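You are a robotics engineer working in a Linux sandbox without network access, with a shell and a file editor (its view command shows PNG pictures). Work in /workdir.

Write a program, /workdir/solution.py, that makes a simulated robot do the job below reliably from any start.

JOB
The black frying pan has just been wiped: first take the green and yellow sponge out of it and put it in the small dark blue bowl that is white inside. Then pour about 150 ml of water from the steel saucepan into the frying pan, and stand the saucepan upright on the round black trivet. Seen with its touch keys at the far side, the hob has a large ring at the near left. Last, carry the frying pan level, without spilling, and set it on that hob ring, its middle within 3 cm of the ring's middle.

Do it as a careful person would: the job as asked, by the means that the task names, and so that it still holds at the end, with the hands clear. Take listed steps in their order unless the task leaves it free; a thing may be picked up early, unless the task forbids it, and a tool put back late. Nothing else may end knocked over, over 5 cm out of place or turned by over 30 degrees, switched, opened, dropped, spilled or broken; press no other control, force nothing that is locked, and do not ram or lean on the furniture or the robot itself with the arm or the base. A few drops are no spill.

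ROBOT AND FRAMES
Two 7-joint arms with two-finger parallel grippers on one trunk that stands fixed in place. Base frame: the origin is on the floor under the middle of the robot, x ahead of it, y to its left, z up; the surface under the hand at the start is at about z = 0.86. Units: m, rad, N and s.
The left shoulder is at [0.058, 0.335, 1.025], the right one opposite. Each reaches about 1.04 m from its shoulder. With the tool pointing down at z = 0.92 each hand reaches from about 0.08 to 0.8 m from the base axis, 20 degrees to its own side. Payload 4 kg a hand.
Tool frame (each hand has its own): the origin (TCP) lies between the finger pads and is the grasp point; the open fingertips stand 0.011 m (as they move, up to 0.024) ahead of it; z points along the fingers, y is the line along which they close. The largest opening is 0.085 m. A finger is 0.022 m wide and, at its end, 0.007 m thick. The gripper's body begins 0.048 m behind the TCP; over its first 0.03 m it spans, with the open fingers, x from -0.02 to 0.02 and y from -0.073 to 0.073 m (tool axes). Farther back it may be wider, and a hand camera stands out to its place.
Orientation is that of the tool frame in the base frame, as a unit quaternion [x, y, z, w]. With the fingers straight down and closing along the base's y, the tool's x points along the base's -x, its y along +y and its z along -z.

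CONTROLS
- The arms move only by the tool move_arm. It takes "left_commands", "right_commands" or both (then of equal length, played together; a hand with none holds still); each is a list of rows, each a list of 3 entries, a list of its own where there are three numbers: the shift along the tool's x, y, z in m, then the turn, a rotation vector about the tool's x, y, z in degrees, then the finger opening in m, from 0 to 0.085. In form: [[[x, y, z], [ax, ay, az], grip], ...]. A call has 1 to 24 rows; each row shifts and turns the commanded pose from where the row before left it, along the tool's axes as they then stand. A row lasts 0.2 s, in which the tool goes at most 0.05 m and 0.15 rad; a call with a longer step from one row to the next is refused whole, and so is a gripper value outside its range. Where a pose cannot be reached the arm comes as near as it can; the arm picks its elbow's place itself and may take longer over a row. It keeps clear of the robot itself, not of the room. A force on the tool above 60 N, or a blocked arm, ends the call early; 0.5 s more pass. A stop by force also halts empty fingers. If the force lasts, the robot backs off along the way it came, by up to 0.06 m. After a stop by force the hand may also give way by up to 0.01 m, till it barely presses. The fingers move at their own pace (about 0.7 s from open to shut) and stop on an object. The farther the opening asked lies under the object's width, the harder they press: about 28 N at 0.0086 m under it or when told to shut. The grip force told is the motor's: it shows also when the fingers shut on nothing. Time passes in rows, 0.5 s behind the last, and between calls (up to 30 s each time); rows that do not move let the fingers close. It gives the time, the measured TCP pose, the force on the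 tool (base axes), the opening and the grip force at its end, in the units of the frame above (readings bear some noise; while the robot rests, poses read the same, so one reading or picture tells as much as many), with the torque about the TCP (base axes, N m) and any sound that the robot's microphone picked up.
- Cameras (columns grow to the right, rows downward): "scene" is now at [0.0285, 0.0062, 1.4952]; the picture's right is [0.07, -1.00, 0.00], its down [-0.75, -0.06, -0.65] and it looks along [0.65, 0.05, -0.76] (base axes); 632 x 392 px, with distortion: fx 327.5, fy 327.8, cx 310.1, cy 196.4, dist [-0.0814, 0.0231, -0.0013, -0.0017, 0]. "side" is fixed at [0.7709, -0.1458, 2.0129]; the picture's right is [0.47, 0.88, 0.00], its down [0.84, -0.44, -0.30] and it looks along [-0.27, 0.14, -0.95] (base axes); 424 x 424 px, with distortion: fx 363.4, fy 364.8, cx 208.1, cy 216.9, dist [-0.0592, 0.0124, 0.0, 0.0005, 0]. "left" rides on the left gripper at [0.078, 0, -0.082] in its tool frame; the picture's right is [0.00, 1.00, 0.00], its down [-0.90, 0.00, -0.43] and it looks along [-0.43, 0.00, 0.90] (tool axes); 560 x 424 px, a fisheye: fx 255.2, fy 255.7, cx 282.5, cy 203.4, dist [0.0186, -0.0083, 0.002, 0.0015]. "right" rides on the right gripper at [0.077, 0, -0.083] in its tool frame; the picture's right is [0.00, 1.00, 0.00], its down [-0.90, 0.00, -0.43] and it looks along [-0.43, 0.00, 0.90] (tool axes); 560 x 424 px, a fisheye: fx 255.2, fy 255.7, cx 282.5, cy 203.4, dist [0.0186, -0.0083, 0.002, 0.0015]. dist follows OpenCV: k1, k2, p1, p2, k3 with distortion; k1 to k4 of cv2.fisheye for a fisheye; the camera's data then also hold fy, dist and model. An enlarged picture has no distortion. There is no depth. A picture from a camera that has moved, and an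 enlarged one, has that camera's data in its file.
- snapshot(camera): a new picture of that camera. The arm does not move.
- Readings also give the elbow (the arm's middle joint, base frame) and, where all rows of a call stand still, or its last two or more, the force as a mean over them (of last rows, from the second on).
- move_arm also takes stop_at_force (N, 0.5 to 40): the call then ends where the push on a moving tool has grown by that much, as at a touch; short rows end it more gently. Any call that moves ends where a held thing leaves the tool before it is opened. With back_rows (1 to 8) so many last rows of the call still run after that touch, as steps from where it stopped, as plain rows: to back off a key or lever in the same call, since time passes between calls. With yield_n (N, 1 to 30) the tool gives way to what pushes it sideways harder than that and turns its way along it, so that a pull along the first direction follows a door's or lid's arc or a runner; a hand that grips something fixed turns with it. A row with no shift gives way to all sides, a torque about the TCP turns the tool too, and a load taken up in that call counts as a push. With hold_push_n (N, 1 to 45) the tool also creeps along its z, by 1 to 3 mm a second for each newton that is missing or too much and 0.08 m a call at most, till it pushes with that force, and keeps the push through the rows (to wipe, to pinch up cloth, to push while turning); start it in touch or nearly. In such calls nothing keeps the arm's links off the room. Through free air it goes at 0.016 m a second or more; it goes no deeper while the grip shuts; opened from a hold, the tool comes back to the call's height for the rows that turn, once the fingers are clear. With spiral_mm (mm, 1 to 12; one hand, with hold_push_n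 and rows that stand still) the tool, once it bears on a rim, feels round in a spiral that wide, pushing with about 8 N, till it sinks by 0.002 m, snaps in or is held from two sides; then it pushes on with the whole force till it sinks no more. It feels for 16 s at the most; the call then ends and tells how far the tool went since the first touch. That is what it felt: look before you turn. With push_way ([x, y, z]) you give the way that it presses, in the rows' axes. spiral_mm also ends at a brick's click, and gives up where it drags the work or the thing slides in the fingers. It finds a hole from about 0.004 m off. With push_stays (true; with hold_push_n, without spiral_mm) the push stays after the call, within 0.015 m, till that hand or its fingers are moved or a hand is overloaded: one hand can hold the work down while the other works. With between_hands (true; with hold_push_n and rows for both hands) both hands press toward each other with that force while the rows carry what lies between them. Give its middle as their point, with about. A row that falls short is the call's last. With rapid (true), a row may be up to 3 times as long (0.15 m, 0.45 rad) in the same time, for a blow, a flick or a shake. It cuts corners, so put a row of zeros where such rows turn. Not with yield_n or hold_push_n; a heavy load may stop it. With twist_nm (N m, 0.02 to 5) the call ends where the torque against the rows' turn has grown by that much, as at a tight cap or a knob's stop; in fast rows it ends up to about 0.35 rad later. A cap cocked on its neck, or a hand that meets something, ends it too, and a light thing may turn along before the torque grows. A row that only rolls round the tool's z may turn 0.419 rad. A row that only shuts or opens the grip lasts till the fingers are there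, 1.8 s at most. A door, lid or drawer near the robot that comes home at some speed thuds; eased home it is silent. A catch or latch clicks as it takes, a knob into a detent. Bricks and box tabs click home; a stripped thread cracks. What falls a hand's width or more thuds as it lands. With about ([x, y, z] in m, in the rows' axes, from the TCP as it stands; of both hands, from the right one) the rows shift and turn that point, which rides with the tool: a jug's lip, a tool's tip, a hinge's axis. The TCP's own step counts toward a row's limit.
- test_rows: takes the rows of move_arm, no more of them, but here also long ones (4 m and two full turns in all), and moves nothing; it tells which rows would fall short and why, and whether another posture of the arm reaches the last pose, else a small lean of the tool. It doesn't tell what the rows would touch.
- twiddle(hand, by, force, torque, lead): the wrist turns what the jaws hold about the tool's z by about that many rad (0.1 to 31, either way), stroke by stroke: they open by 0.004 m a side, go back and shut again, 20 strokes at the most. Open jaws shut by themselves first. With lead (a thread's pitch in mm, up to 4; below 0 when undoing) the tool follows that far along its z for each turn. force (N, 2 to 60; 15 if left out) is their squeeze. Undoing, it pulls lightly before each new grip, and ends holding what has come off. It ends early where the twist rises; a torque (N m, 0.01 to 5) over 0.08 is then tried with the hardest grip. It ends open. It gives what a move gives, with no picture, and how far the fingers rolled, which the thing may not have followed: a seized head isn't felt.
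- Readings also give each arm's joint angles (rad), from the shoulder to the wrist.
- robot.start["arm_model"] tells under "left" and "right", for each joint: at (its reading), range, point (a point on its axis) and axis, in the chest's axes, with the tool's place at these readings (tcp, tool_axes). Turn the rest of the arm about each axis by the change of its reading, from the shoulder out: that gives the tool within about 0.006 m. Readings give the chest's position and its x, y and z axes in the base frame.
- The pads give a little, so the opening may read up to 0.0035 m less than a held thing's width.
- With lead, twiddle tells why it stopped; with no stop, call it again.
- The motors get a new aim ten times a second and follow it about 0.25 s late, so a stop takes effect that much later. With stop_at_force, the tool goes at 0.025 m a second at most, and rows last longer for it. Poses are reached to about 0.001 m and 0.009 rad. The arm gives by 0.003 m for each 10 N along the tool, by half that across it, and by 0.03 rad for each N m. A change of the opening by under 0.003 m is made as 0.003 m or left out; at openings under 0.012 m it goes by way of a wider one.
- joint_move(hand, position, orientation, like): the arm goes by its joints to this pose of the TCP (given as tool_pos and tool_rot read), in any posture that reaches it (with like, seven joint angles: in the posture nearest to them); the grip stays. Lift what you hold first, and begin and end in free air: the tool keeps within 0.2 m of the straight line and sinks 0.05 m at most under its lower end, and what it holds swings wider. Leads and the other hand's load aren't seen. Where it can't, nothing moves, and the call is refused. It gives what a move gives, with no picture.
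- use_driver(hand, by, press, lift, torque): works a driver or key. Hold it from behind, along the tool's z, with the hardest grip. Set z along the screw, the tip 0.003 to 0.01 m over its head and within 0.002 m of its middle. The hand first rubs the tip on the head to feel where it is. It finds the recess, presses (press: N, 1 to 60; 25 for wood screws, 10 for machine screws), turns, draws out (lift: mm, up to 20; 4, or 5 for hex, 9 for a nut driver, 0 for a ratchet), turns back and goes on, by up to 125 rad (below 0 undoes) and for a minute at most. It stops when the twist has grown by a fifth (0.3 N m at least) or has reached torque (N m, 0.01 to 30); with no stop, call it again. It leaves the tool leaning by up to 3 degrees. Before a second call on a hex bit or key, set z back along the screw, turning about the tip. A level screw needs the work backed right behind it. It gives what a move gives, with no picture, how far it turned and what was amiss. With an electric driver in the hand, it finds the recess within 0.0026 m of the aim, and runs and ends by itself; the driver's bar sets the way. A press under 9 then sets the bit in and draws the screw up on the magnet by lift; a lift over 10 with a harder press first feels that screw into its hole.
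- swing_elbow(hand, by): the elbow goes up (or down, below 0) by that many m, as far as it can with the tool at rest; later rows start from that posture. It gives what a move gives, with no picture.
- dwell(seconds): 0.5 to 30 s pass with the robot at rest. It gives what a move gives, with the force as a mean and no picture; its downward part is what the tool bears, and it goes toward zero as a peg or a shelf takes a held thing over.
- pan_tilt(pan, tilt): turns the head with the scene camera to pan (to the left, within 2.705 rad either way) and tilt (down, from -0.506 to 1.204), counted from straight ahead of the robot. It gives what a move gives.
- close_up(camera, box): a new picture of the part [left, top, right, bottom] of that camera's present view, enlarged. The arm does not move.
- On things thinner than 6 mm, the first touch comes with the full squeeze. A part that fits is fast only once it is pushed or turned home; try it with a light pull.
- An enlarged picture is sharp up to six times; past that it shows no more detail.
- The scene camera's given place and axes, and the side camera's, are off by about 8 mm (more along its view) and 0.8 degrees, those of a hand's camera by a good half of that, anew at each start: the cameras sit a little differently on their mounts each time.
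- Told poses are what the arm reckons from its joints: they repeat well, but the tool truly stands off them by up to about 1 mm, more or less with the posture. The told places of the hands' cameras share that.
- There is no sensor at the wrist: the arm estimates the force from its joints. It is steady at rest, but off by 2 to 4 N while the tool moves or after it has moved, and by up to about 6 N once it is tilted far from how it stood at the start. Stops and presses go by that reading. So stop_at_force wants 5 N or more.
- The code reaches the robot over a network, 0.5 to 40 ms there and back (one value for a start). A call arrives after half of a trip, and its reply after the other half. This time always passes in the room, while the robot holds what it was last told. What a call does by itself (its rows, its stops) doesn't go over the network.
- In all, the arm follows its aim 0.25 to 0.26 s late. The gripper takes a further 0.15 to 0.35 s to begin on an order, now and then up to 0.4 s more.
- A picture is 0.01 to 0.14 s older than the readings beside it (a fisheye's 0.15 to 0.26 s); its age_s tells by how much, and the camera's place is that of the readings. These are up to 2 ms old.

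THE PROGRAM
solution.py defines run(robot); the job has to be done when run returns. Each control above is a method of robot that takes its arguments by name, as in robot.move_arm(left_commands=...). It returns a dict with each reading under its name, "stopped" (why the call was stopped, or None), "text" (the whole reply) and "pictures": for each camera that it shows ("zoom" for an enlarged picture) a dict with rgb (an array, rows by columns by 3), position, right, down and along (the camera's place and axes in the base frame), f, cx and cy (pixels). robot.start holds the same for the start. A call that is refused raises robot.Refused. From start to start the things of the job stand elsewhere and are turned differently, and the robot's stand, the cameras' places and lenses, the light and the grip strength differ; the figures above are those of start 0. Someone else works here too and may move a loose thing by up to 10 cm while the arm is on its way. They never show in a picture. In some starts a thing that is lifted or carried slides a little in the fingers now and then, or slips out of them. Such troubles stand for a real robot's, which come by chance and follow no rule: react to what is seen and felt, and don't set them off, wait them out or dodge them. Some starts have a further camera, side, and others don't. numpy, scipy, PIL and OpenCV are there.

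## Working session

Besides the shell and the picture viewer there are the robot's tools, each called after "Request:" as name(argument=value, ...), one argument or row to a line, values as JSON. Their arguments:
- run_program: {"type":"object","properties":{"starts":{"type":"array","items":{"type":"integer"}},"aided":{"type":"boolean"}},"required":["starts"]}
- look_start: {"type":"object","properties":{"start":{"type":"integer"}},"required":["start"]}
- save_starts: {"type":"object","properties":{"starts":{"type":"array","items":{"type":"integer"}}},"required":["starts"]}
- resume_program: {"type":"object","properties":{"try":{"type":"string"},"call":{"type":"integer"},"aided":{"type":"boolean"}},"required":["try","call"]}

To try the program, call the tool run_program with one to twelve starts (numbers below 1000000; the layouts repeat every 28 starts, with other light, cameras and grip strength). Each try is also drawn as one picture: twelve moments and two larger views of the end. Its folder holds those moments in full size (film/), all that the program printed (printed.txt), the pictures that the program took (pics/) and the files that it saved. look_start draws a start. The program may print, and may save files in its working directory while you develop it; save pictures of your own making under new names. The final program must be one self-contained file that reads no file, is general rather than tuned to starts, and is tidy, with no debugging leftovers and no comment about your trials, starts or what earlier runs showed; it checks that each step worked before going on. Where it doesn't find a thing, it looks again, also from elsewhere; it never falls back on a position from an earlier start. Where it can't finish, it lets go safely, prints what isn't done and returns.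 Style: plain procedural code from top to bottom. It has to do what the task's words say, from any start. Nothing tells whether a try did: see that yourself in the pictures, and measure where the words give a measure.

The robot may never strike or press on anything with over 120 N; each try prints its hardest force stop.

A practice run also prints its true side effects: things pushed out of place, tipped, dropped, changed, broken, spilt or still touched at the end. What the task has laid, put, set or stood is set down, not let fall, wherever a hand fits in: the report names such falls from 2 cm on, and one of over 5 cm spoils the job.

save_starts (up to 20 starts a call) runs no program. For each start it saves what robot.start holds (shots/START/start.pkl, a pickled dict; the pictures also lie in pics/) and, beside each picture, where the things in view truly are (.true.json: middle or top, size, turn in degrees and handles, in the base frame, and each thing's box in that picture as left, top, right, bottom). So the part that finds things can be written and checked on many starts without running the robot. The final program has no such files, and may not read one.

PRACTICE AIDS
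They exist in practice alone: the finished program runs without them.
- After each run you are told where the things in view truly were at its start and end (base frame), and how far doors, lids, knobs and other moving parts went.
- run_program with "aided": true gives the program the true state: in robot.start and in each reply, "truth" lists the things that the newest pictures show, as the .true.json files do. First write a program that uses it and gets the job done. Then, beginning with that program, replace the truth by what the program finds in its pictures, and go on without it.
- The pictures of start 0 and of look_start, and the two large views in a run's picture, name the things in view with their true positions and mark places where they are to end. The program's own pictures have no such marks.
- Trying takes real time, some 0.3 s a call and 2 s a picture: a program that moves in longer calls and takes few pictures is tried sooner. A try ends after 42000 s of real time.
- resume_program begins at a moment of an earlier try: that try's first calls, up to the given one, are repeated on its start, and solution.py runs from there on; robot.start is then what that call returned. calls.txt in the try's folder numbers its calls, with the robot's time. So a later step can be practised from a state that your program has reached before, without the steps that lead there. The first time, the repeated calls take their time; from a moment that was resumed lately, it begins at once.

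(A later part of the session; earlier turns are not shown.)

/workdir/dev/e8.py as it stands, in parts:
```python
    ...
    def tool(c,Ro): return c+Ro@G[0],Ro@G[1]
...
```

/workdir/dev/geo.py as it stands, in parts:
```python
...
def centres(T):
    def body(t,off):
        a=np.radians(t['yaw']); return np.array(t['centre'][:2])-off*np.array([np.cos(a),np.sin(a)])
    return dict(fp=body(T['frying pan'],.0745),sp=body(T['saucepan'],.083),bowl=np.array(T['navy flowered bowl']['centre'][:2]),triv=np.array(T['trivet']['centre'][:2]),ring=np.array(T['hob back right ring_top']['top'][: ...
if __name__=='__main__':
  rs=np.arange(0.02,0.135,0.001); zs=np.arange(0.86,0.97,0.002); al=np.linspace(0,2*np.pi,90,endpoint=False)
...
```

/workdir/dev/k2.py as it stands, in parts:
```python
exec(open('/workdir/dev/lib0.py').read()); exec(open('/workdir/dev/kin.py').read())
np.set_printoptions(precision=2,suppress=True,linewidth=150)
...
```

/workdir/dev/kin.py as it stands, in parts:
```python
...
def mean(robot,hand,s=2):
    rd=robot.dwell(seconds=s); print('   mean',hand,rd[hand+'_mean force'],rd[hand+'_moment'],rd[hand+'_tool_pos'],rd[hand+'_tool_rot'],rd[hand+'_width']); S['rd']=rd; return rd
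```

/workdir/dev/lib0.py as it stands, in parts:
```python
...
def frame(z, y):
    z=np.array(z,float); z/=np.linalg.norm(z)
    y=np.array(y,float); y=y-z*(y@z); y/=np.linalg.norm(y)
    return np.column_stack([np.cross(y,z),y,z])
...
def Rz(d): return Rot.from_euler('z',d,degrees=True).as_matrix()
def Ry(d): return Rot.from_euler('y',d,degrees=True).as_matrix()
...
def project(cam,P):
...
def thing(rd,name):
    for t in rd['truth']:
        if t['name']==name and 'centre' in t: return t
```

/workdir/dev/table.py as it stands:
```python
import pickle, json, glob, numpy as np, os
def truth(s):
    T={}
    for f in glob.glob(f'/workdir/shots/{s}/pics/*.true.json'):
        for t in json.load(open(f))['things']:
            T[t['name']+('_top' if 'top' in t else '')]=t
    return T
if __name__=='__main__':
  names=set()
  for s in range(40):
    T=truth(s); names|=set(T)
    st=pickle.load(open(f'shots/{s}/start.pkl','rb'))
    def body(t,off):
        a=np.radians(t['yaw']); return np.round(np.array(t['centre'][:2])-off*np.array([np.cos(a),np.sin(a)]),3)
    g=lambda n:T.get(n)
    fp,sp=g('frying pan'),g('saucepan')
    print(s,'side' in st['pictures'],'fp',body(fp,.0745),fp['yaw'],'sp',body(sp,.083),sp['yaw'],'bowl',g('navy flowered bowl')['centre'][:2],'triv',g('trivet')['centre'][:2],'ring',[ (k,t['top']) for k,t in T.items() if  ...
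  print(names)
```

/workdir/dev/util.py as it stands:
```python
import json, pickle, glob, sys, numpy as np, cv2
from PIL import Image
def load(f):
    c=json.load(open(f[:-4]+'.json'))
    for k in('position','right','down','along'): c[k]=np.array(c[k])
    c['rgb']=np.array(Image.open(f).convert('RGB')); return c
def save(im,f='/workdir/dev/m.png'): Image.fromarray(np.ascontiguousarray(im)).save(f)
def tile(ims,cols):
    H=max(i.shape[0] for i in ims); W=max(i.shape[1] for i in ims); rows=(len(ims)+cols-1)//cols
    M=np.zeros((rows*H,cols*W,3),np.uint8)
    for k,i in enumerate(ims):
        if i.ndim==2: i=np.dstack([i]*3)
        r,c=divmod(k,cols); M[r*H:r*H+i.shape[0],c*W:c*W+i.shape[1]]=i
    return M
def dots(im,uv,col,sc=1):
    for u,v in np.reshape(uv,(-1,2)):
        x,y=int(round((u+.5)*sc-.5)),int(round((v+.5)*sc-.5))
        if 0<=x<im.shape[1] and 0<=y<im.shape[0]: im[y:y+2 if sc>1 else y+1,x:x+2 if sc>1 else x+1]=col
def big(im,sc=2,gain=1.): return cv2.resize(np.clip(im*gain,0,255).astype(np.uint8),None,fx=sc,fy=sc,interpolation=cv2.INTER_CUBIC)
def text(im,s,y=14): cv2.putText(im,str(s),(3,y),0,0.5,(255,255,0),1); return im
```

View /workdir/dev/m.png

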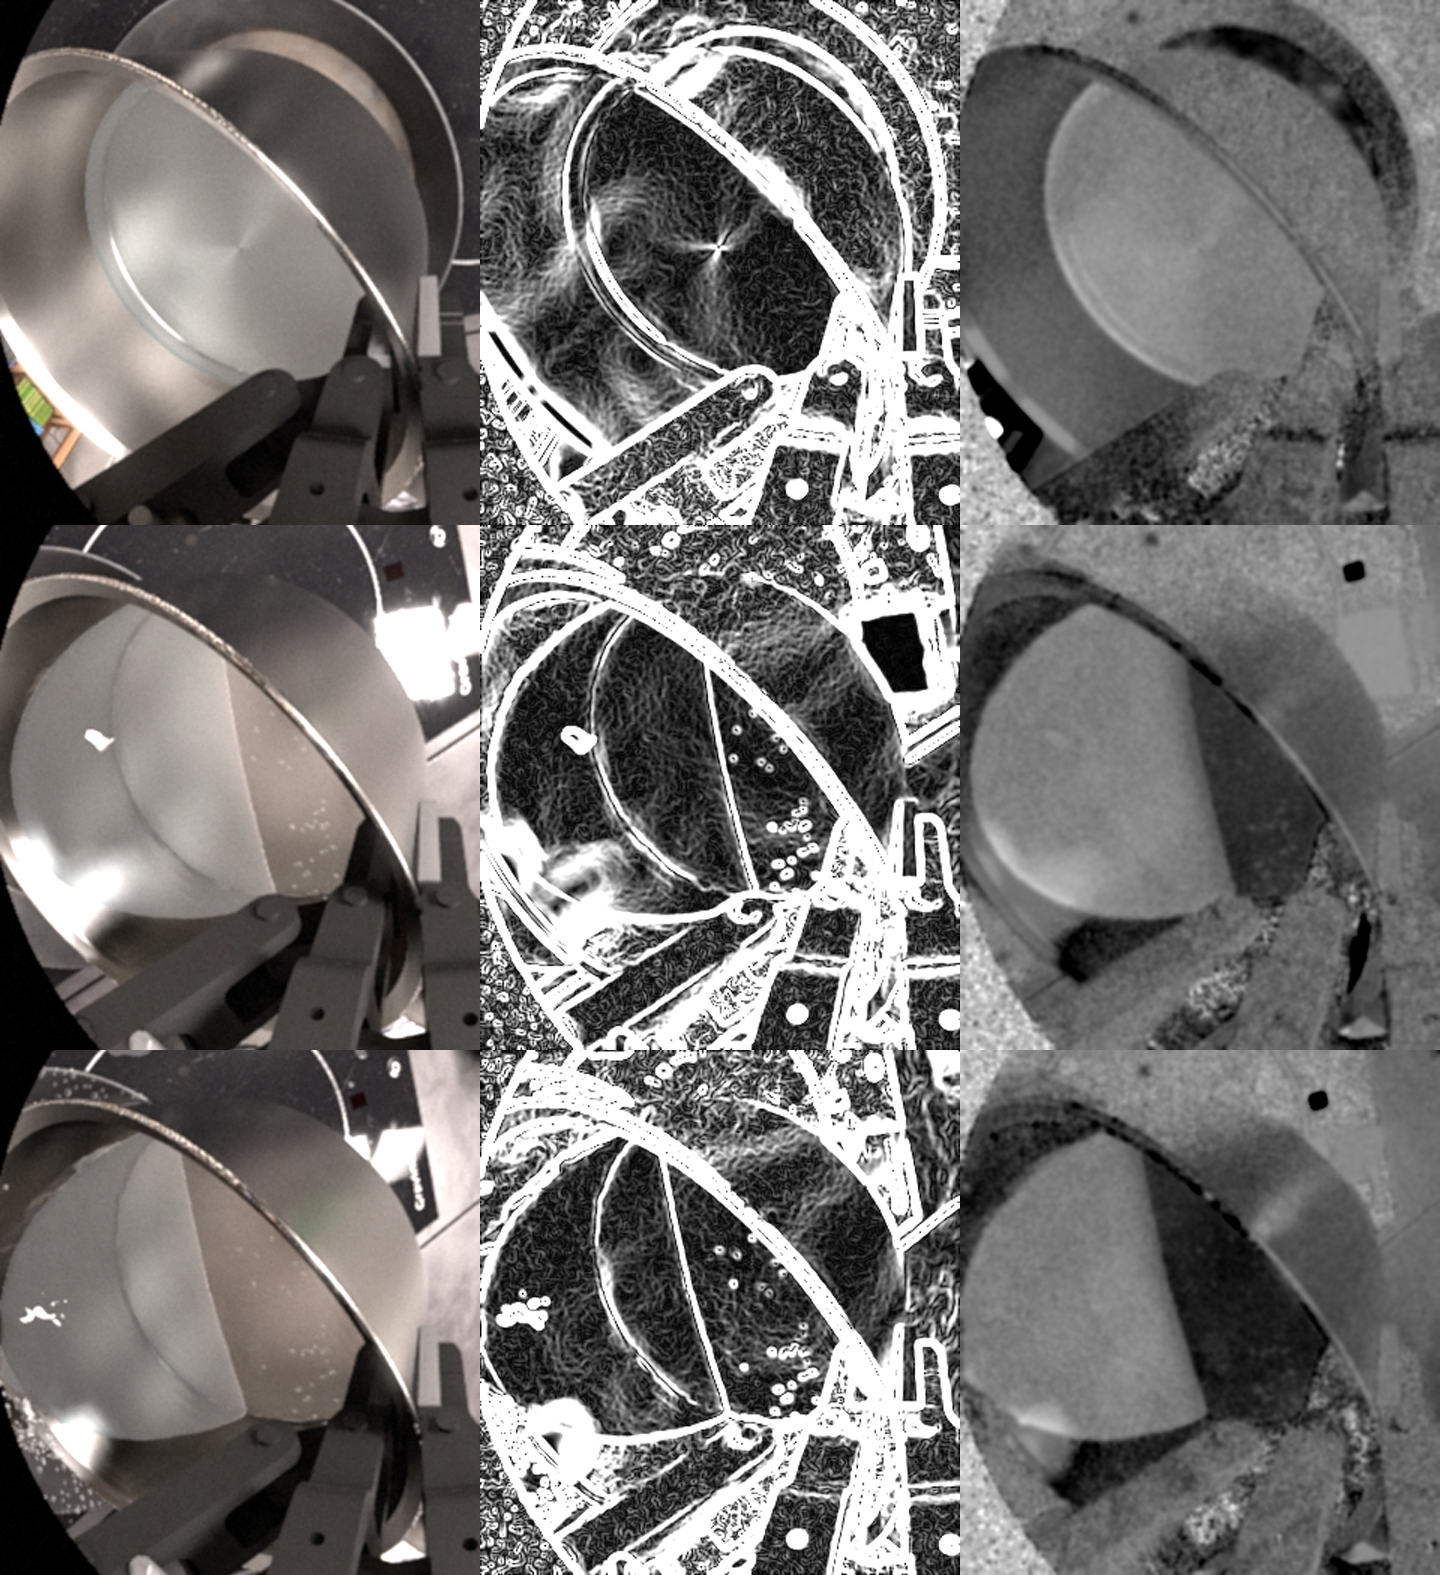

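```bash
cd /workdir; cat > dev/t2.py <<'E'
import sys; sys.path.insert(0,'/workdir/dev')
from util import *
from scipy.spatial.transform import Rotation
UP=np.array([0,0,1.])
exec(open('dev/lib0.py').read())
def sample(image, uv):
    flat = uv.reshape(-1, uv.shape[-2], 2).astype(np.float32)
    parts = [cv2.remap(image, p, None, cv2.INTER_LINEAR) for p in np.array_split(flat, len(flat)//30000+1)]
    return np.concatenate(parts).reshape(uv.shape[:-1] + image.shape[2:])
def slopes(img,blur):
    g=cv2.GaussianBlur(img,(0,0),blur); return np.dstack(np.gradient(g)[::-1])
def edge_field(cam,blur):
    g=slopes(np.log(cam['rgb'].mean(2,dtype=np.float32)+15),blur)
    J=cv2.GaussianBlur(np.dstack([g[...,0]**2-g[...,1]**2,2*g[...,0]*g[...,1],(g**2).sum(2)]),(0,0),blur)
    return J[...,:2]/(J[...,2:]+(0.04/blur)**2)
def tint_field(cam,blur):
    L=np.log(cam['rgb'].astype(np.float32)+8)
    return slopes(L@np.float32([-1,.5,.5]),blur)*blur/0.04
def normals(uv):
    t=np.gradient(uv,axis=-2); t/=np.linalg.norm(t,axis=-1,keepdims=True)+1e-9
    return t[...,::-1]*[1,-1]
def edge_score(cam,F,P):
    uv=project(cam,P); n=normals(uv); f=sample(F,uv)
    return f[...,0]*(n[...,0]**2-n[...,1]**2)+f[...,1]*2*n[...,0]*n[...,1]
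def circle(r,z,n=96):
    a=np.linspace(0,2*np.pi,n,endpoint=False); return np.c_[r*np.cos(a),r*np.sin(a),z+0*a]
def best(score,x0,sigma,rounds=25,n=300):
    rng=np.random.default_rng(0); mean=np.array(x0,float); C=np.diag(np.square(sigma))
    for i in range(rounds):
        X=rng.multivariate_normal(mean,C,n); top=X[np.argsort(-score(X))[:n//8]]
        C=0.5*C+0.5*np.cov(top.T); mean=top.mean(0)
    return mean,score(mean[None])[0]
def frames(axis):
    z=axis/np.linalg.norm(axis,axis=-1,keepdims=True); x=UP-z*z[...,2:]+[1e-6,0,0]; x/=np.linalg.norm(x,axis=-1,keepdims=True)
    return np.stack([x,np.cross(z,x),z],-2)   # rows
def outline(depth,slope,R,zf):
    a0=np.arccos(np.clip(depth/(slope*R+1e-9),-1,1))[:,None]
    a=a0+(np.pi-a0)*np.linspace(0,2,72)
    R=np.reshape(R,(-1,1))
    x=np.c_[R*np.cos(a),R*np.cos(a0)*np.ones(24)]; y=np.c_[R*np.sin(a),R*np.sin(a0)*np.linspace(-.95,.95,24)]
    return np.stack([x,y,np.reshape(zf,(-1,1))+depth[:,None]-x*slope[:,None]],-1)
def volume(depth,slope,R):
    x=np.linspace(-R,R,400); return np.trapezoid(2*np.sqrt(np.maximum(R*R-x*x,0))*np.maximum(depth-x*slope,0),x)*1e6
def fit(cam,c0,ax0,d0,free,show=None,sig=0.004):
    def parts(X):
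        B=frames(ax0+X[:,3:5]@frames(ax0)[:2]); top=c0+0.089*ax0+X[:,:3]; c=top-0.089*B[:,2]
        slope=B[:,0,2]/B[:,2,2]
        rim=c[:,None]+circle(0.089,0.089)@B
        W=outline(X[:,5],slope,X[:,6],X[:,7])
        e=np.einsum('nij,nj->ni',B,cam['position']-c)[:,None]
        cross=W+(e-W)*((0.089-W[...,2:])/(e[...,2:]-W[...,2:]))
        return rim,c[:,None]+W@B,np.hypot(cross[...,0],cross[...,1])<0.080,B,slope,c
    x=np.r_[0,0,0,0,0,d0,0.081,0.004]; s=np.r_[sig,sig,sig,.03,.03,.008,.002*free+1e-9,.002*free+1e-9]
    for blur in(2.5,1.2):
        F=edge_field(cam,blur); T=tint_field(cam,blur*1.3)
        def score(X):
            rim,W,vis,*_=parts(X); uv=project(cam,W)
            return edge_score(cam,F,rim).mean(1)+(np.tanh(-(sample(T,uv)*normals(uv)).sum(-1)*SG)*vis).mean(1)
        x,sc=best(score,x,s); s=s/3
    rim,W,vis,B,slope,c=parts(x[None])
    print(np.round(c[0],4),'tilt %.1f'%np.degrees(np.arctan(slope[0])),'depth %.4f R %.4f zf %.4f'%tuple(x[5:]),'V %.0f'%volume(x[5],slope[0],x[6]),'score %.2f'%sc)
    im=big(cam['rgb'],1 if 'dist' not in cam else 1.5,2); k=im.shape[0]/cam['rgb'].shape[0]
    dots(im,project(cam,rim[0]),(255,0,0),k*1.0001); dots(im,project(cam,W[0][vis[0]]),(0,255,0),k*1.0001)
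    return im[:,:640]
SG=-1
if __name__=='__main__':
  spot=np.array([0.46,0.06,0]); U=lambda a:Rz(a)@[1.,0,0]
  def nominal(th,z):
    Ro=Rz(-15)@Ry(-th); heel=spot+(0.04-0.11*max(0,1-th/30))*U(-15)+[0,0,z]
    g=heel+Ro@[0.164,0,0.068]; Ro=Rz(-15)@Ry(-th-3); return g-Ro@[0.082,0,0.068],Ro[:,2]
  ims=[]
  for free in (1,0):
   for f,th,z,d in(('066_right',0,.94,.016),('069_zoom',0,.94,.016),('074_right',38,.885,.005),('077_zoom',38,.885,.005),('081_right',50,.885,-.02),('084_zoom',50,.885,-.02),('089_right',38,.885,-.01),('092_zoom',38,.885,-.01)):
    print(f,end=' '); im=fit(load(f'runs/010_start0/pics/{f}.png'),*nominal(th,z),d,free,sig=0.004 if 'right' in f else 0.008)
    if free and th!=50: ims.append(im)
  save(tile(ims[::2]+ims[1::2],3))
E
time python3 dev/t2.py
```

```text
066_right [0.4586 0.059  0.9258] tilt 0.9 depth 0.0262 R 0.0832 zf 0.0012 V 570 score 0.57
069_zoom [0.4794 0.0637 0.9491] tilt 2.5 depth 0.0184 R 0.0832 zf 0.0016 V 399 score 1.05
074_right [0.5562 0.0317 0.9242] tilt 37.0 depth 0.0046 R 0.0887 zf 0.0001 V 409 score 0.72
077_zoom [0.5818 0.0409 0.9259] tilt 38.8 depth 0.0048 R 0.0799 zf 0.0215 V 324 score 0.95
081_right [0.5468 0.0346 0.9347] tilt 48.5 depth -0.0158 R 0.0875 zf -0.0011 V 334 score 0.68
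084_zoom [0.5719 0.0443 0.9253] tilt 44.6 depth -0.0045 R 0.0794 zf 0.0183 V 287 score 0.70
089_right [0.555  0.0317 0.9235] tilt 36.3 depth -0.0021 R 0.0882 zf -0.0006 V 311 score 0.73
092_zoom [0.5784 0.0413 0.9239] tilt 35.6 depth -0.0006 R 0.0795 zf 0.0212 V 233 score 0.94
066_right [0.457  0.0594 0.9256] tilt 0.8 depth 0.0248 R 0.0810 zf 0.0040 V 512 score 0.56
069_zoom [0.4774 0.0635 0.9508] tilt 2.2 depth 0.0190 R 0.0810 zf 0.0040 V 391 score 1.04
074_right [0.5577 0.0362 0.9287] tilt 38.8 depth 0.0062 R 0.0810 zf 0.0040 V 353 score 0.64
077_zoom [0.5715 0.0429 0.9261] tilt 32.6 depth 0.0094 R 0.0810 zf 0.0040 V 336 score 0.86
081_right [0.5476 0.0381 0.939 ] tilt 50.3 depth -0.0143 R 0.0810 zf 0.0040 V 292 score 0.61
084_zoom [0.5837 0.0524 0.9158] tilt 46.9 depth -0.0072 R 0.0810 zf 0.0040 V 308 score 0.62
089_right [0.5549 0.0316 0.9248] tilt 37.1 depth 0.0002 R 0.0810 zf 0.0040 V 269 score 0.64
092_zoom [0.5747 0.0413 0.9246] tilt 33.8 depth 0.0023 R 0.0810 zf 0.0040 V 260 score 0.83
real	0m7.191s
user	0m7.209s
sys	0m0.103s
```

View /workdir/dev/m.png

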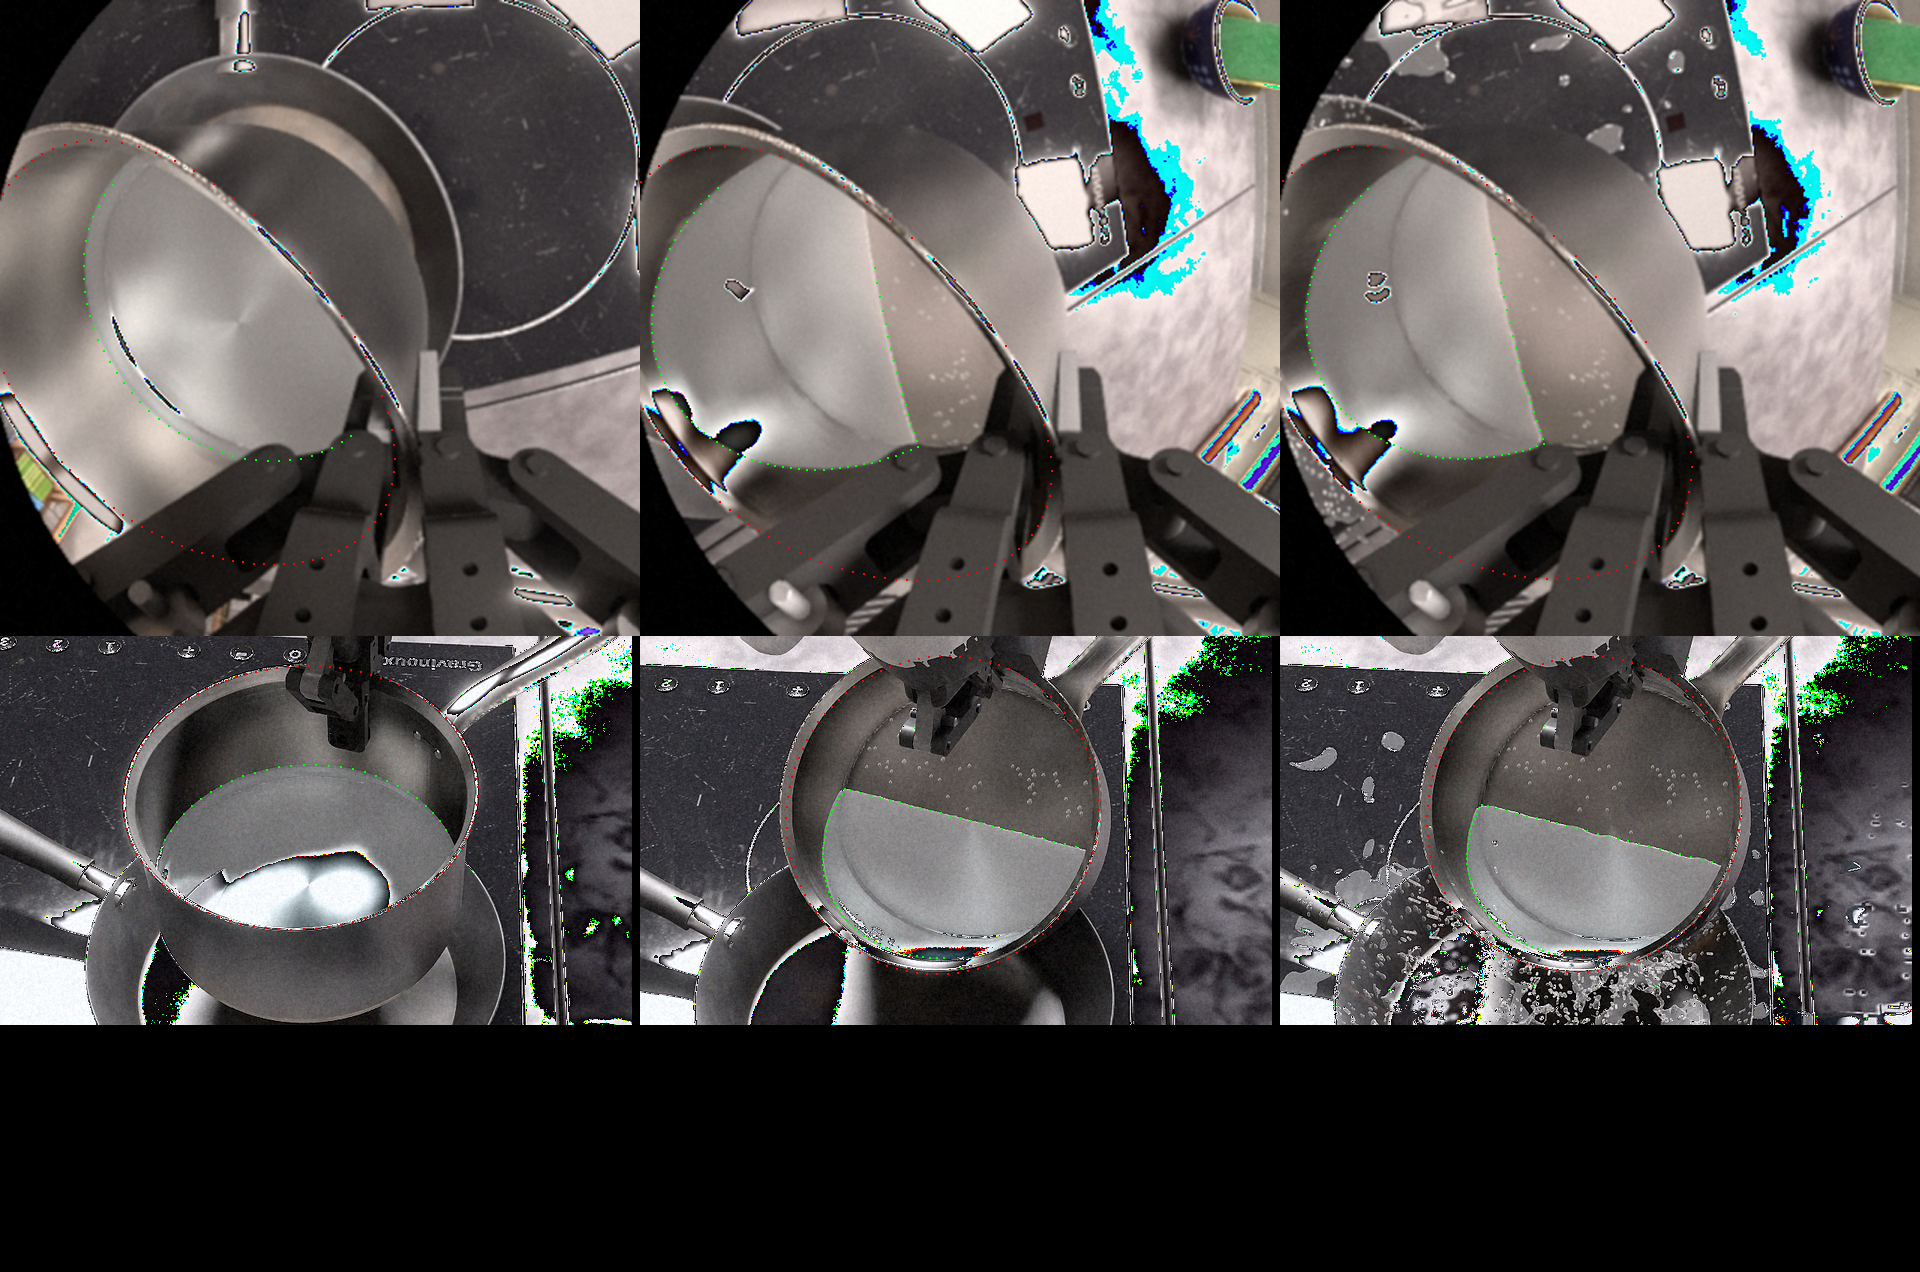

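```bash
cd /workdir; sed -i 's/np.clip(im\*gain,0,255)/np.clip(im*float(gain),0,255)/' dev/util.py; cat > dev/t3.py <<'E'
exec(open('/workdir/dev/t2.py').read().split("if __name__")[0])
from geo import centres
cams=[]
for s in (1,3,4,7,9,10):
    d=pickle.load(open(f'runs/013_start{s}/survey.pkl','rb')); t=thing(d,'saucepan'); a=np.radians(t['yaw'])
    cams.append((d['pot'],np.r_[np.array(t['centre'][:2])-0.083*np.array([np.cos(a),np.sin(a)]),0.86]))
cams.append((load('runs/010_start0/pics/060_zoom.png'),np.array([0.59,-0.22,0.86])))
cams.append((load('runs/010_start0/pics/053_right.png'),np.array([0.59,-0.22,0.86])))
rs=np.arange(0.065,0.1,0.0005); zs=np.arange(-0.01,0.1,0.001)
maps=[];ims=[]
for cam,c in cams:
    x=np.zeros(3); s=np.full(3,0.008)
    for blur in (3,1.5,0.8):
        F=edge_field(cam,blur); x,sc=best(lambda X:edge_score(cam,F,c+X[:,None]+circle(0.089,0.089)).mean(1),x,s); s=s/2.5
    print(np.round(x,4),round(sc,2)); c=c+x
    P=np.array([[circle(r,z,180) for r in rs] for z in zs])+c
    e=edge_score(cam,F,P); v=(P-c)[0,0,:,:2]@(cam['position']-c)[:2]
    maps.append(np.hstack([e[...,v>-0.2*v.max()].mean(-1),e[...,v<0.2*v.max()].mean(-1)]))
    im=big(cam['rgb'],2,1.7)
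    for r,z,col in((0.089,0.089,(255,0,0)),(0.088,0.006,(0,255,0)),(0.082,0.082,(0,255,255))): dots(im,project(cam,c+circle(r,z,60)),col,2)
    ims.append(im)
M=np.mean(maps[:7],0)
for nm,a in(('near',M[:,:len(rs)]),('far',M[:,len(rs):]),('hand',maps[7][:,:len(rs)]+maps[7][:,len(rs):])):
    pk=(a==cv2.dilate(a,np.ones((5,5))))
    print(nm,[(round(rs[j],4),round(zs[i],3),round(float(a[i,j]),2)) for i,j in sorted(zip(*np.nonzero(pk)),key=lambda t:-a[t])[:8]])
save(tile([ims[2][60:760,200:1150],ims[6][60:760,200:1150],big(load('runs/010_start0/pics/077_zoom.png')['rgb'],2,2.5)[:700,200:1150],big(np.clip(np.hstack([M,maps[7]])[::-1]*500,0,255),3)],2))
E
python3 dev/t3.py 2>&1 | sed 's/np.float64//g'
```

```text
[ 0.0225 -0.0083 -0.0313] 0.82
[ 0.0537 -0.0067 -0.0521] 0.81
[ 0.0051 -0.0142 -0.0003] 0.89
[ 0.0177 -0.0064 -0.0071] 0.9
[ 0.0214 -0.0095  0.0061] 0.85
[ 0.0165 -0.0133  0.0058] 0.79
[0.0137 0.0064 0.0076] 0.8
[0.001  0.0067 0.0069] 0.62
near [((0.089), (0.089), 0.85), ((0.0845), (0.083), 0.79), ((0.086), (0.004), 0.39), ((0.087), (-0.004), 0.35), ((0.0865), (0.025), 0.18), ((0.0865), (0.03), 0.18), ((0.0865), (0.046), 0.15), ((0.0775), (0.099), 0.1)]
far [((0.089), (0.089), 0.82), ((0.0845), (0.084), 0.56), ((0.086), (0.02), 0.28), ((0.0865), (0.007), 0.26), ((0.078), (0.015), 0.22), ((0.0765), (0.029), 0.14), ((0.0705), (0.03), 0.13), ((0.086), (0.067), 0.13)]
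hand [((0.089), (0.089), 1.24), ((0.0835), (0.084), 0.77), ((0.086), (0.006), 0.71), ((0.088), (0.079), 0.69), ((0.0815), (0.022), 0.65), ((0.081), (0.013), 0.63), ((0.0855), (0.015), 0.57), ((0.0755), (0.02), 0.52)]
```

View /workdir/dev/m.png

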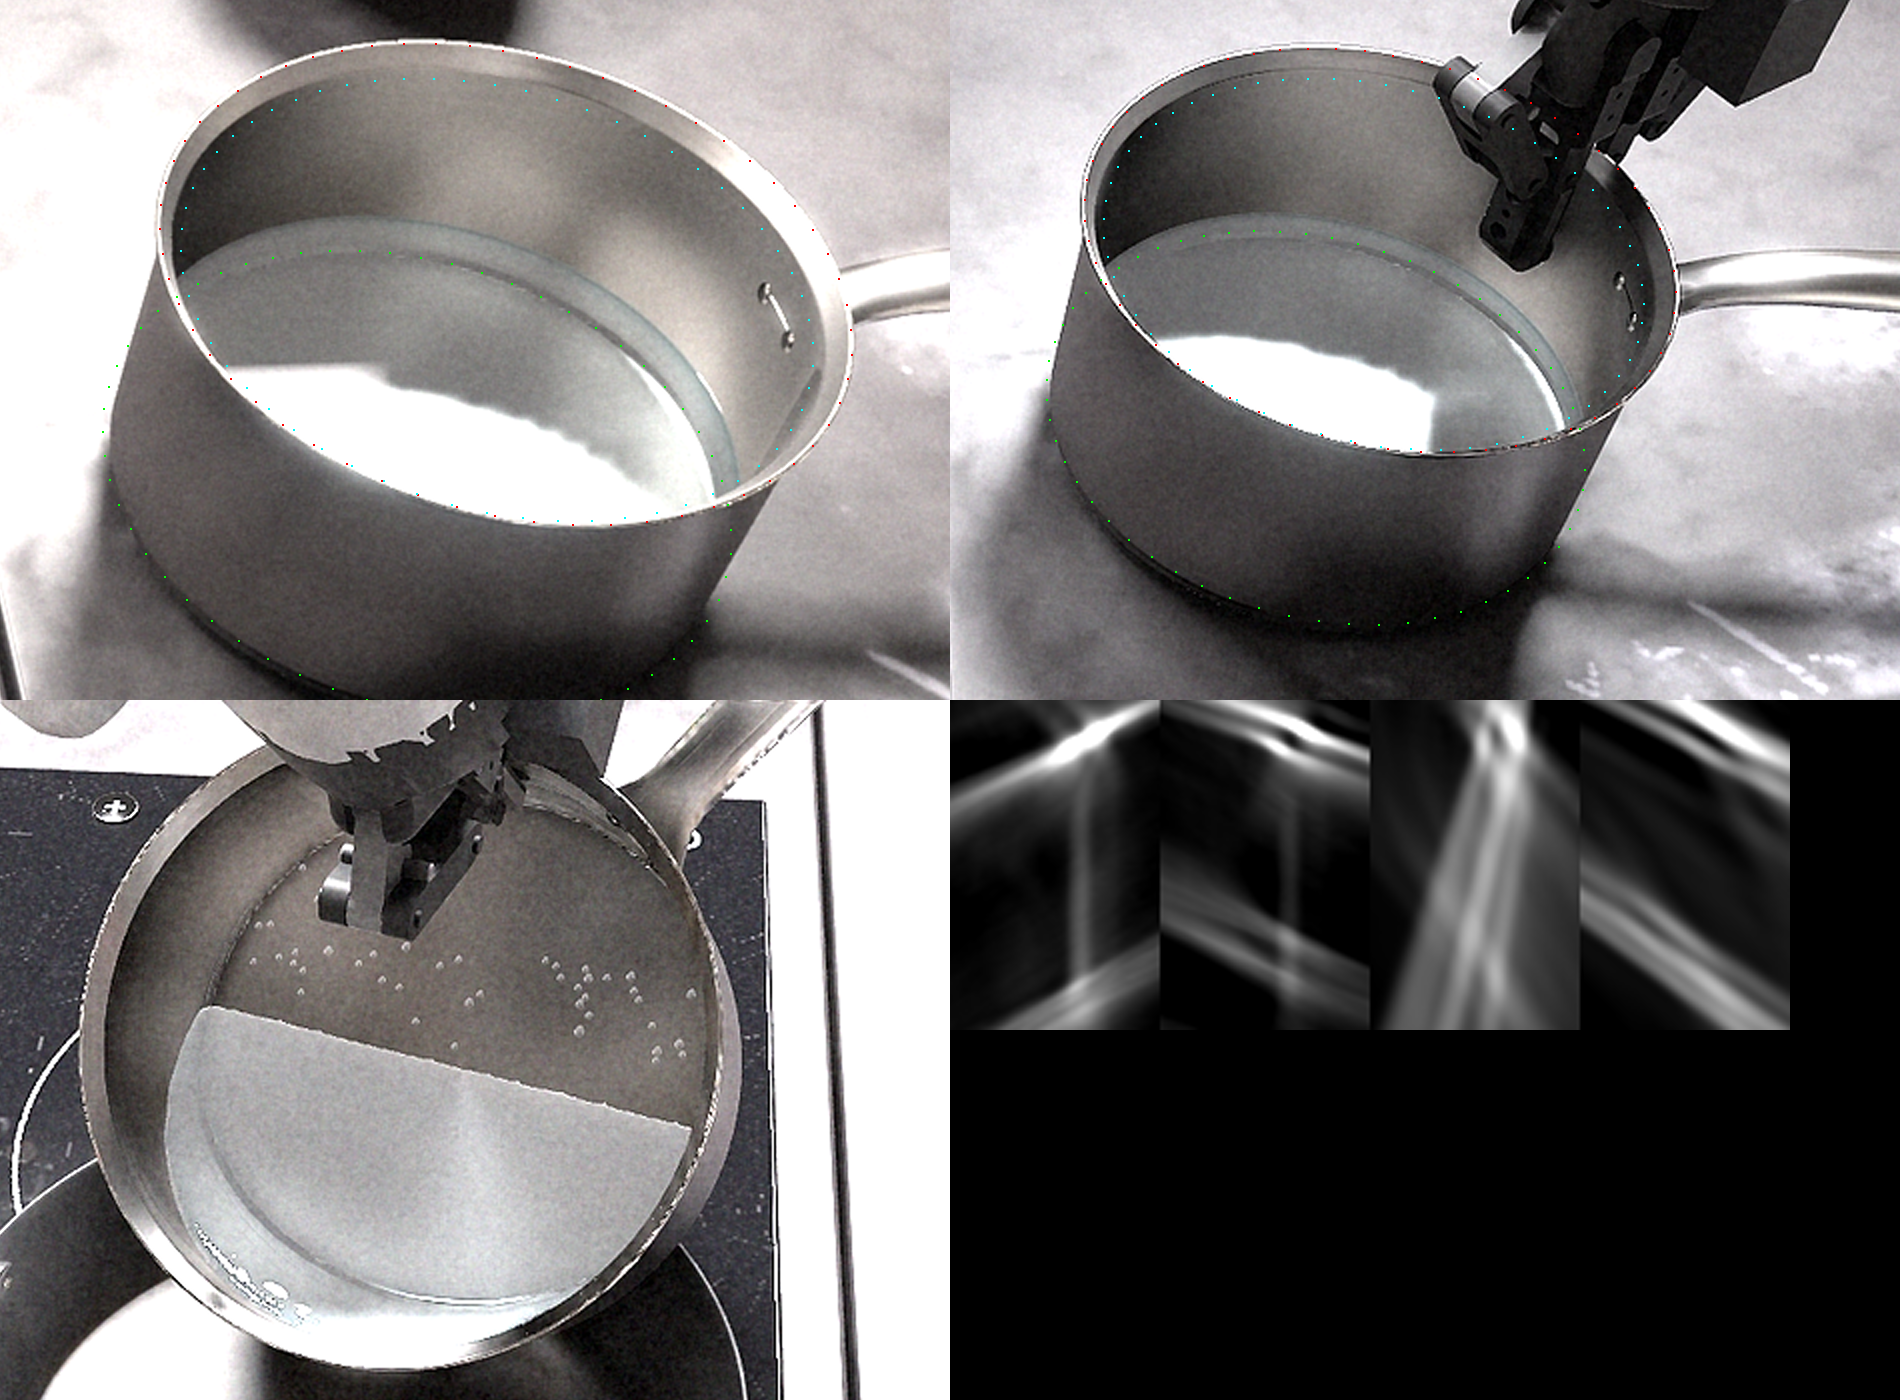

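```bash
cd /workdir; cat > dev/t4.py <<'E'
exec(open('/workdir/dev/t2.py').read().split("def fit(")[0])
PINCH=np.array([0.084,0,0.068])
def seen(cam,P,tool):
    uv=project(cam,P); ok=(np.hypot(uv[...,0]-cam['cx'],uv[...,1]-cam['cy'])<275)&(uv[...,1]>3)&(uv[...,1]<420) if 'dist' in cam else np.ones(P.shape[:-1],bool)
    e=(cam['position']-tool[0])@tool[1]; p=(P-tool[0])@tool[1]
    if 'dist' in cam:
        t=(0.013-e[0])/(p[...,0]-e[0]); h=e+t[...,None]*(p-e)
        ok&=~((t>0)&(t<1)&(h[...,2]<0.03)&(np.abs(h[...,1])<np.where(h[...,2]<-0.008,0.03-1.5*(h[...,2]+0.008),0.018)))
    else: ok&=np.linalg.norm(p[...,:2],axis=-1)>0.05
    return ok
def fit(cam,tool,c0,ax0,d0,free,sig=0.004,Ri=0.0835,zf=0.005):
    def parts(X):
        B=frames(ax0+X[:,3:5]@frames(ax0)[:2]); piv=np.array([0.084,0,0.075])
        c=c0+piv@frames(ax0)+X[:,:3]-piv@B
        slope=B[:,0,2]/B[:,2,2]
        e=np.einsum('nij,nj->ni',B,cam['position']-c)[:,None]
        def inside(W,r=0.080):
            cross=W+(e-W)*((0.086-W[...,2:])/(e[...,2:]-W[...,2:])); return np.hypot(cross[...,0],cross[...,1])<r
        W=outline(X[:,5],slope,X[:,6],X[:,7])
        neck=circle(0.0835,0.083); base=circle(0.0855,0.005)
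        return [c[:,None]+k@B for k in(circle(0.088,0.089),neck,base,W)],[np.ones((1,96),bool),inside(neck,0.083),(base[:,:2]*(e-base)[...,:2]).sum(-1)>0,inside(W)],B,slope,c
    x=np.r_[0,0,0,0,0,d0,Ri,zf]; s=np.r_[sig,sig,sig,.03,.03,.008,.002*free+1e-9,.002*free+1e-9]
    for blur in(2.5,1.2):
        F=edge_field(cam,blur); T=tint_field(cam,blur*1.3)
        C,V,*_=parts(x[None]); V=[v&seen(cam,k,tool) for k,v in zip(C,V)]
        def score(X):
            C=parts(X)[0]; uv=project(cam,C[3])
            return sum((edge_score(cam,F,k)*v).mean(1) for k,v in zip(C[:3],V))+(np.tanh((sample(T,uv)*normals(uv)).sum(-1))*V[3]).mean(1)-0.004*((X[:,:3]/sig)**2).sum(1)
        x,sc=best(score,x,s); s=s/3
    C,_,B,slope,c=parts(x[None])
    print(np.round(x[:3]*1000,1),'tilt %.1f'%np.degrees(np.arctan(slope[0])),'roll %.1f'%np.degrees(x[4]),'depth %.4f R %.4f zf %.4f'%tuple(x[5:]),'V %.0f'%volume(x[5],slope[0],x[6]),'score %.2f'%sc)
    im=big(cam['rgb'],2,2)
    for k,v,col in zip(C,V,[(255,0,0),(0,255,255),(255,255,0),(0,255,0)]): dots(im,project(cam,k[v]),col,2)
    return im[100:760,:640] if 'dist' in cam else im[:660,250:890]
if __name__=='__main__':
  spot=np.array([0.46,0.06,0]); U=lambda a:Rz(a)@[1.,0,0]
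  def nominal(th,z):
    Ro=Rz(-15)@Ry(-th); heel=spot+(0.04-0.11*max(0,1-th/30))*U(-15)+[0,0,z]
    g=heel+Ro@[0.164,0,0.068]; tool=(g,Ro@frame([0,0,-1],[1,0,0])); Ro=Rz(-15)@Ry(-th-3); return tool,g-Ro@PINCH,Ro[:,2]
  ims=[]
  for free in (1,0):
   for f,th,z,d in(('066_right',0,.94,.016),('069_zoom',0,.94,.016),('074_right',38,.885,.002),('077_zoom',38,.885,.002),('081_right',50,.885,-.02),('084_zoom',50,.885,-.02),('089_right',38,.885,-.008),('092_zoom',38,.885,-.008),('097_right',0,.94,.012),('100_zoom',0,.94,.012)):
    cam=load(f'runs/010_start0/pics/{f}.png'); tool,c,ax=nominal(th,z)
    if 'zoom' in f: c=c+[0.008,0.008,0.012]
    print(f,end=' '); im=fit(cam,tool,c,ax,d,free,sig=0.004)
    if not free and f<'085': ims.append(im)
  save(tile(ims[::2]+ims[1::2],3))
E
time python3 dev/t4.py
```

```text
066_right [-1.3  0.5  4.2] tilt 2.3 roll 0.1 depth 0.0166 R 0.0830 zf 0.0037 V 360 score 0.59
069_zoom [-2.2  0.1  3.1] tilt 3.3 roll -0.0 depth 0.0127 R 0.0834 zf 0.0064 V 276 score 1.48
074_right [-3.8  3.9  3. ] tilt 40.5 roll 0.7 depth 0.0018 R 0.0830 zf 0.0016 V 345 score 0.59
077_zoom [-3.9  0.5  4.2] tilt 41.8 roll 0.1 depth -0.0006 R 0.0822 zf 0.0068 V 325 score 1.44
081_right [-3.   4.6 -0.2] tilt 51.9 roll -0.6 depth -0.0223 R 0.0836 zf 0.0005 V 283 score 0.56
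084_zoom [-4.2  0.9  3.4] tilt 53.1 roll -0.1 depth -0.0260 R 0.0826 zf 0.0032 V 264 score 0.95
089_right [-4.4  3.5  3.5] tilt 40.5 roll 0.6 depth -0.0066 R 0.0840 zf 0.0003 V 268 score 0.61
092_zoom [-3.6  1.2  4. ] tilt 41.9 roll -0.3 depth -0.0091 R 0.0817 zf 0.0079 V 238 score 1.44
097_right [-0.8 -2.5  4.9] tilt 2.2 roll 0.1 depth 0.0114 R 0.0851 zf 0.0032 V 260 score 0.55
100_zoom [0.2 2.1 3.7] tilt 3.8 roll -0.1 depth 0.0097 R 0.0841 zf 0.0046 V 215 score 1.39
066_right [-1.3  0.4  4.2] tilt 2.3 roll 0.1 depth 0.0149 R 0.0835 zf 0.0050 V 327 score 0.59
069_zoom [-2.2  0.1  3. ] tilt 3.3 roll -0.0 depth 0.0138 R 0.0835 zf 0.0050 V 302 score 1.48
074_right [-3.8  3.8  2.9] tilt 40.6 roll 0.7 depth -0.0024 R 0.0835 zf 0.0050 V 307 score 0.56
077_zoom [-3.7  0.4  4.2] tilt 42.0 roll 0.2 depth -0.0010 R 0.0835 zf 0.0050 V 339 score 1.41
081_right [-1.4  3.4 -3.2] tilt 52.9 roll -0.3 depth -0.0241 R 0.0835 zf 0.0050 V 286 score 0.51
084_zoom [-4.9  0.6  4. ] tilt 53.9 roll 0.0 depth -0.0284 R 0.0835 zf 0.0050 V 270 score 0.90
089_right [-3.1  5.9  2.4] tilt 39.9 roll -1.1 depth -0.0100 R 0.0835 zf 0.0050 V 224 score 0.58
092_zoom [-3.4  1.4  3.9] tilt 42.7 roll -0.5 depth -0.0104 R 0.0835 zf 0.0050 V 253 score 1.38
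097_right [-0.9 -2.5  4.9] tilt 2.2 roll 0.1 depth 0.0109 R 0.0835 zf 0.0050 V 238 score 0.54
100_zoom [0.1 2.1 3.7] tilt 3.8 roll -0.1 depth 0.0101 R 0.0835 zf 0.0050 V 221 score 1.40
real	0m14.486s
user	0m14.599s
sys	0m0.076s
```

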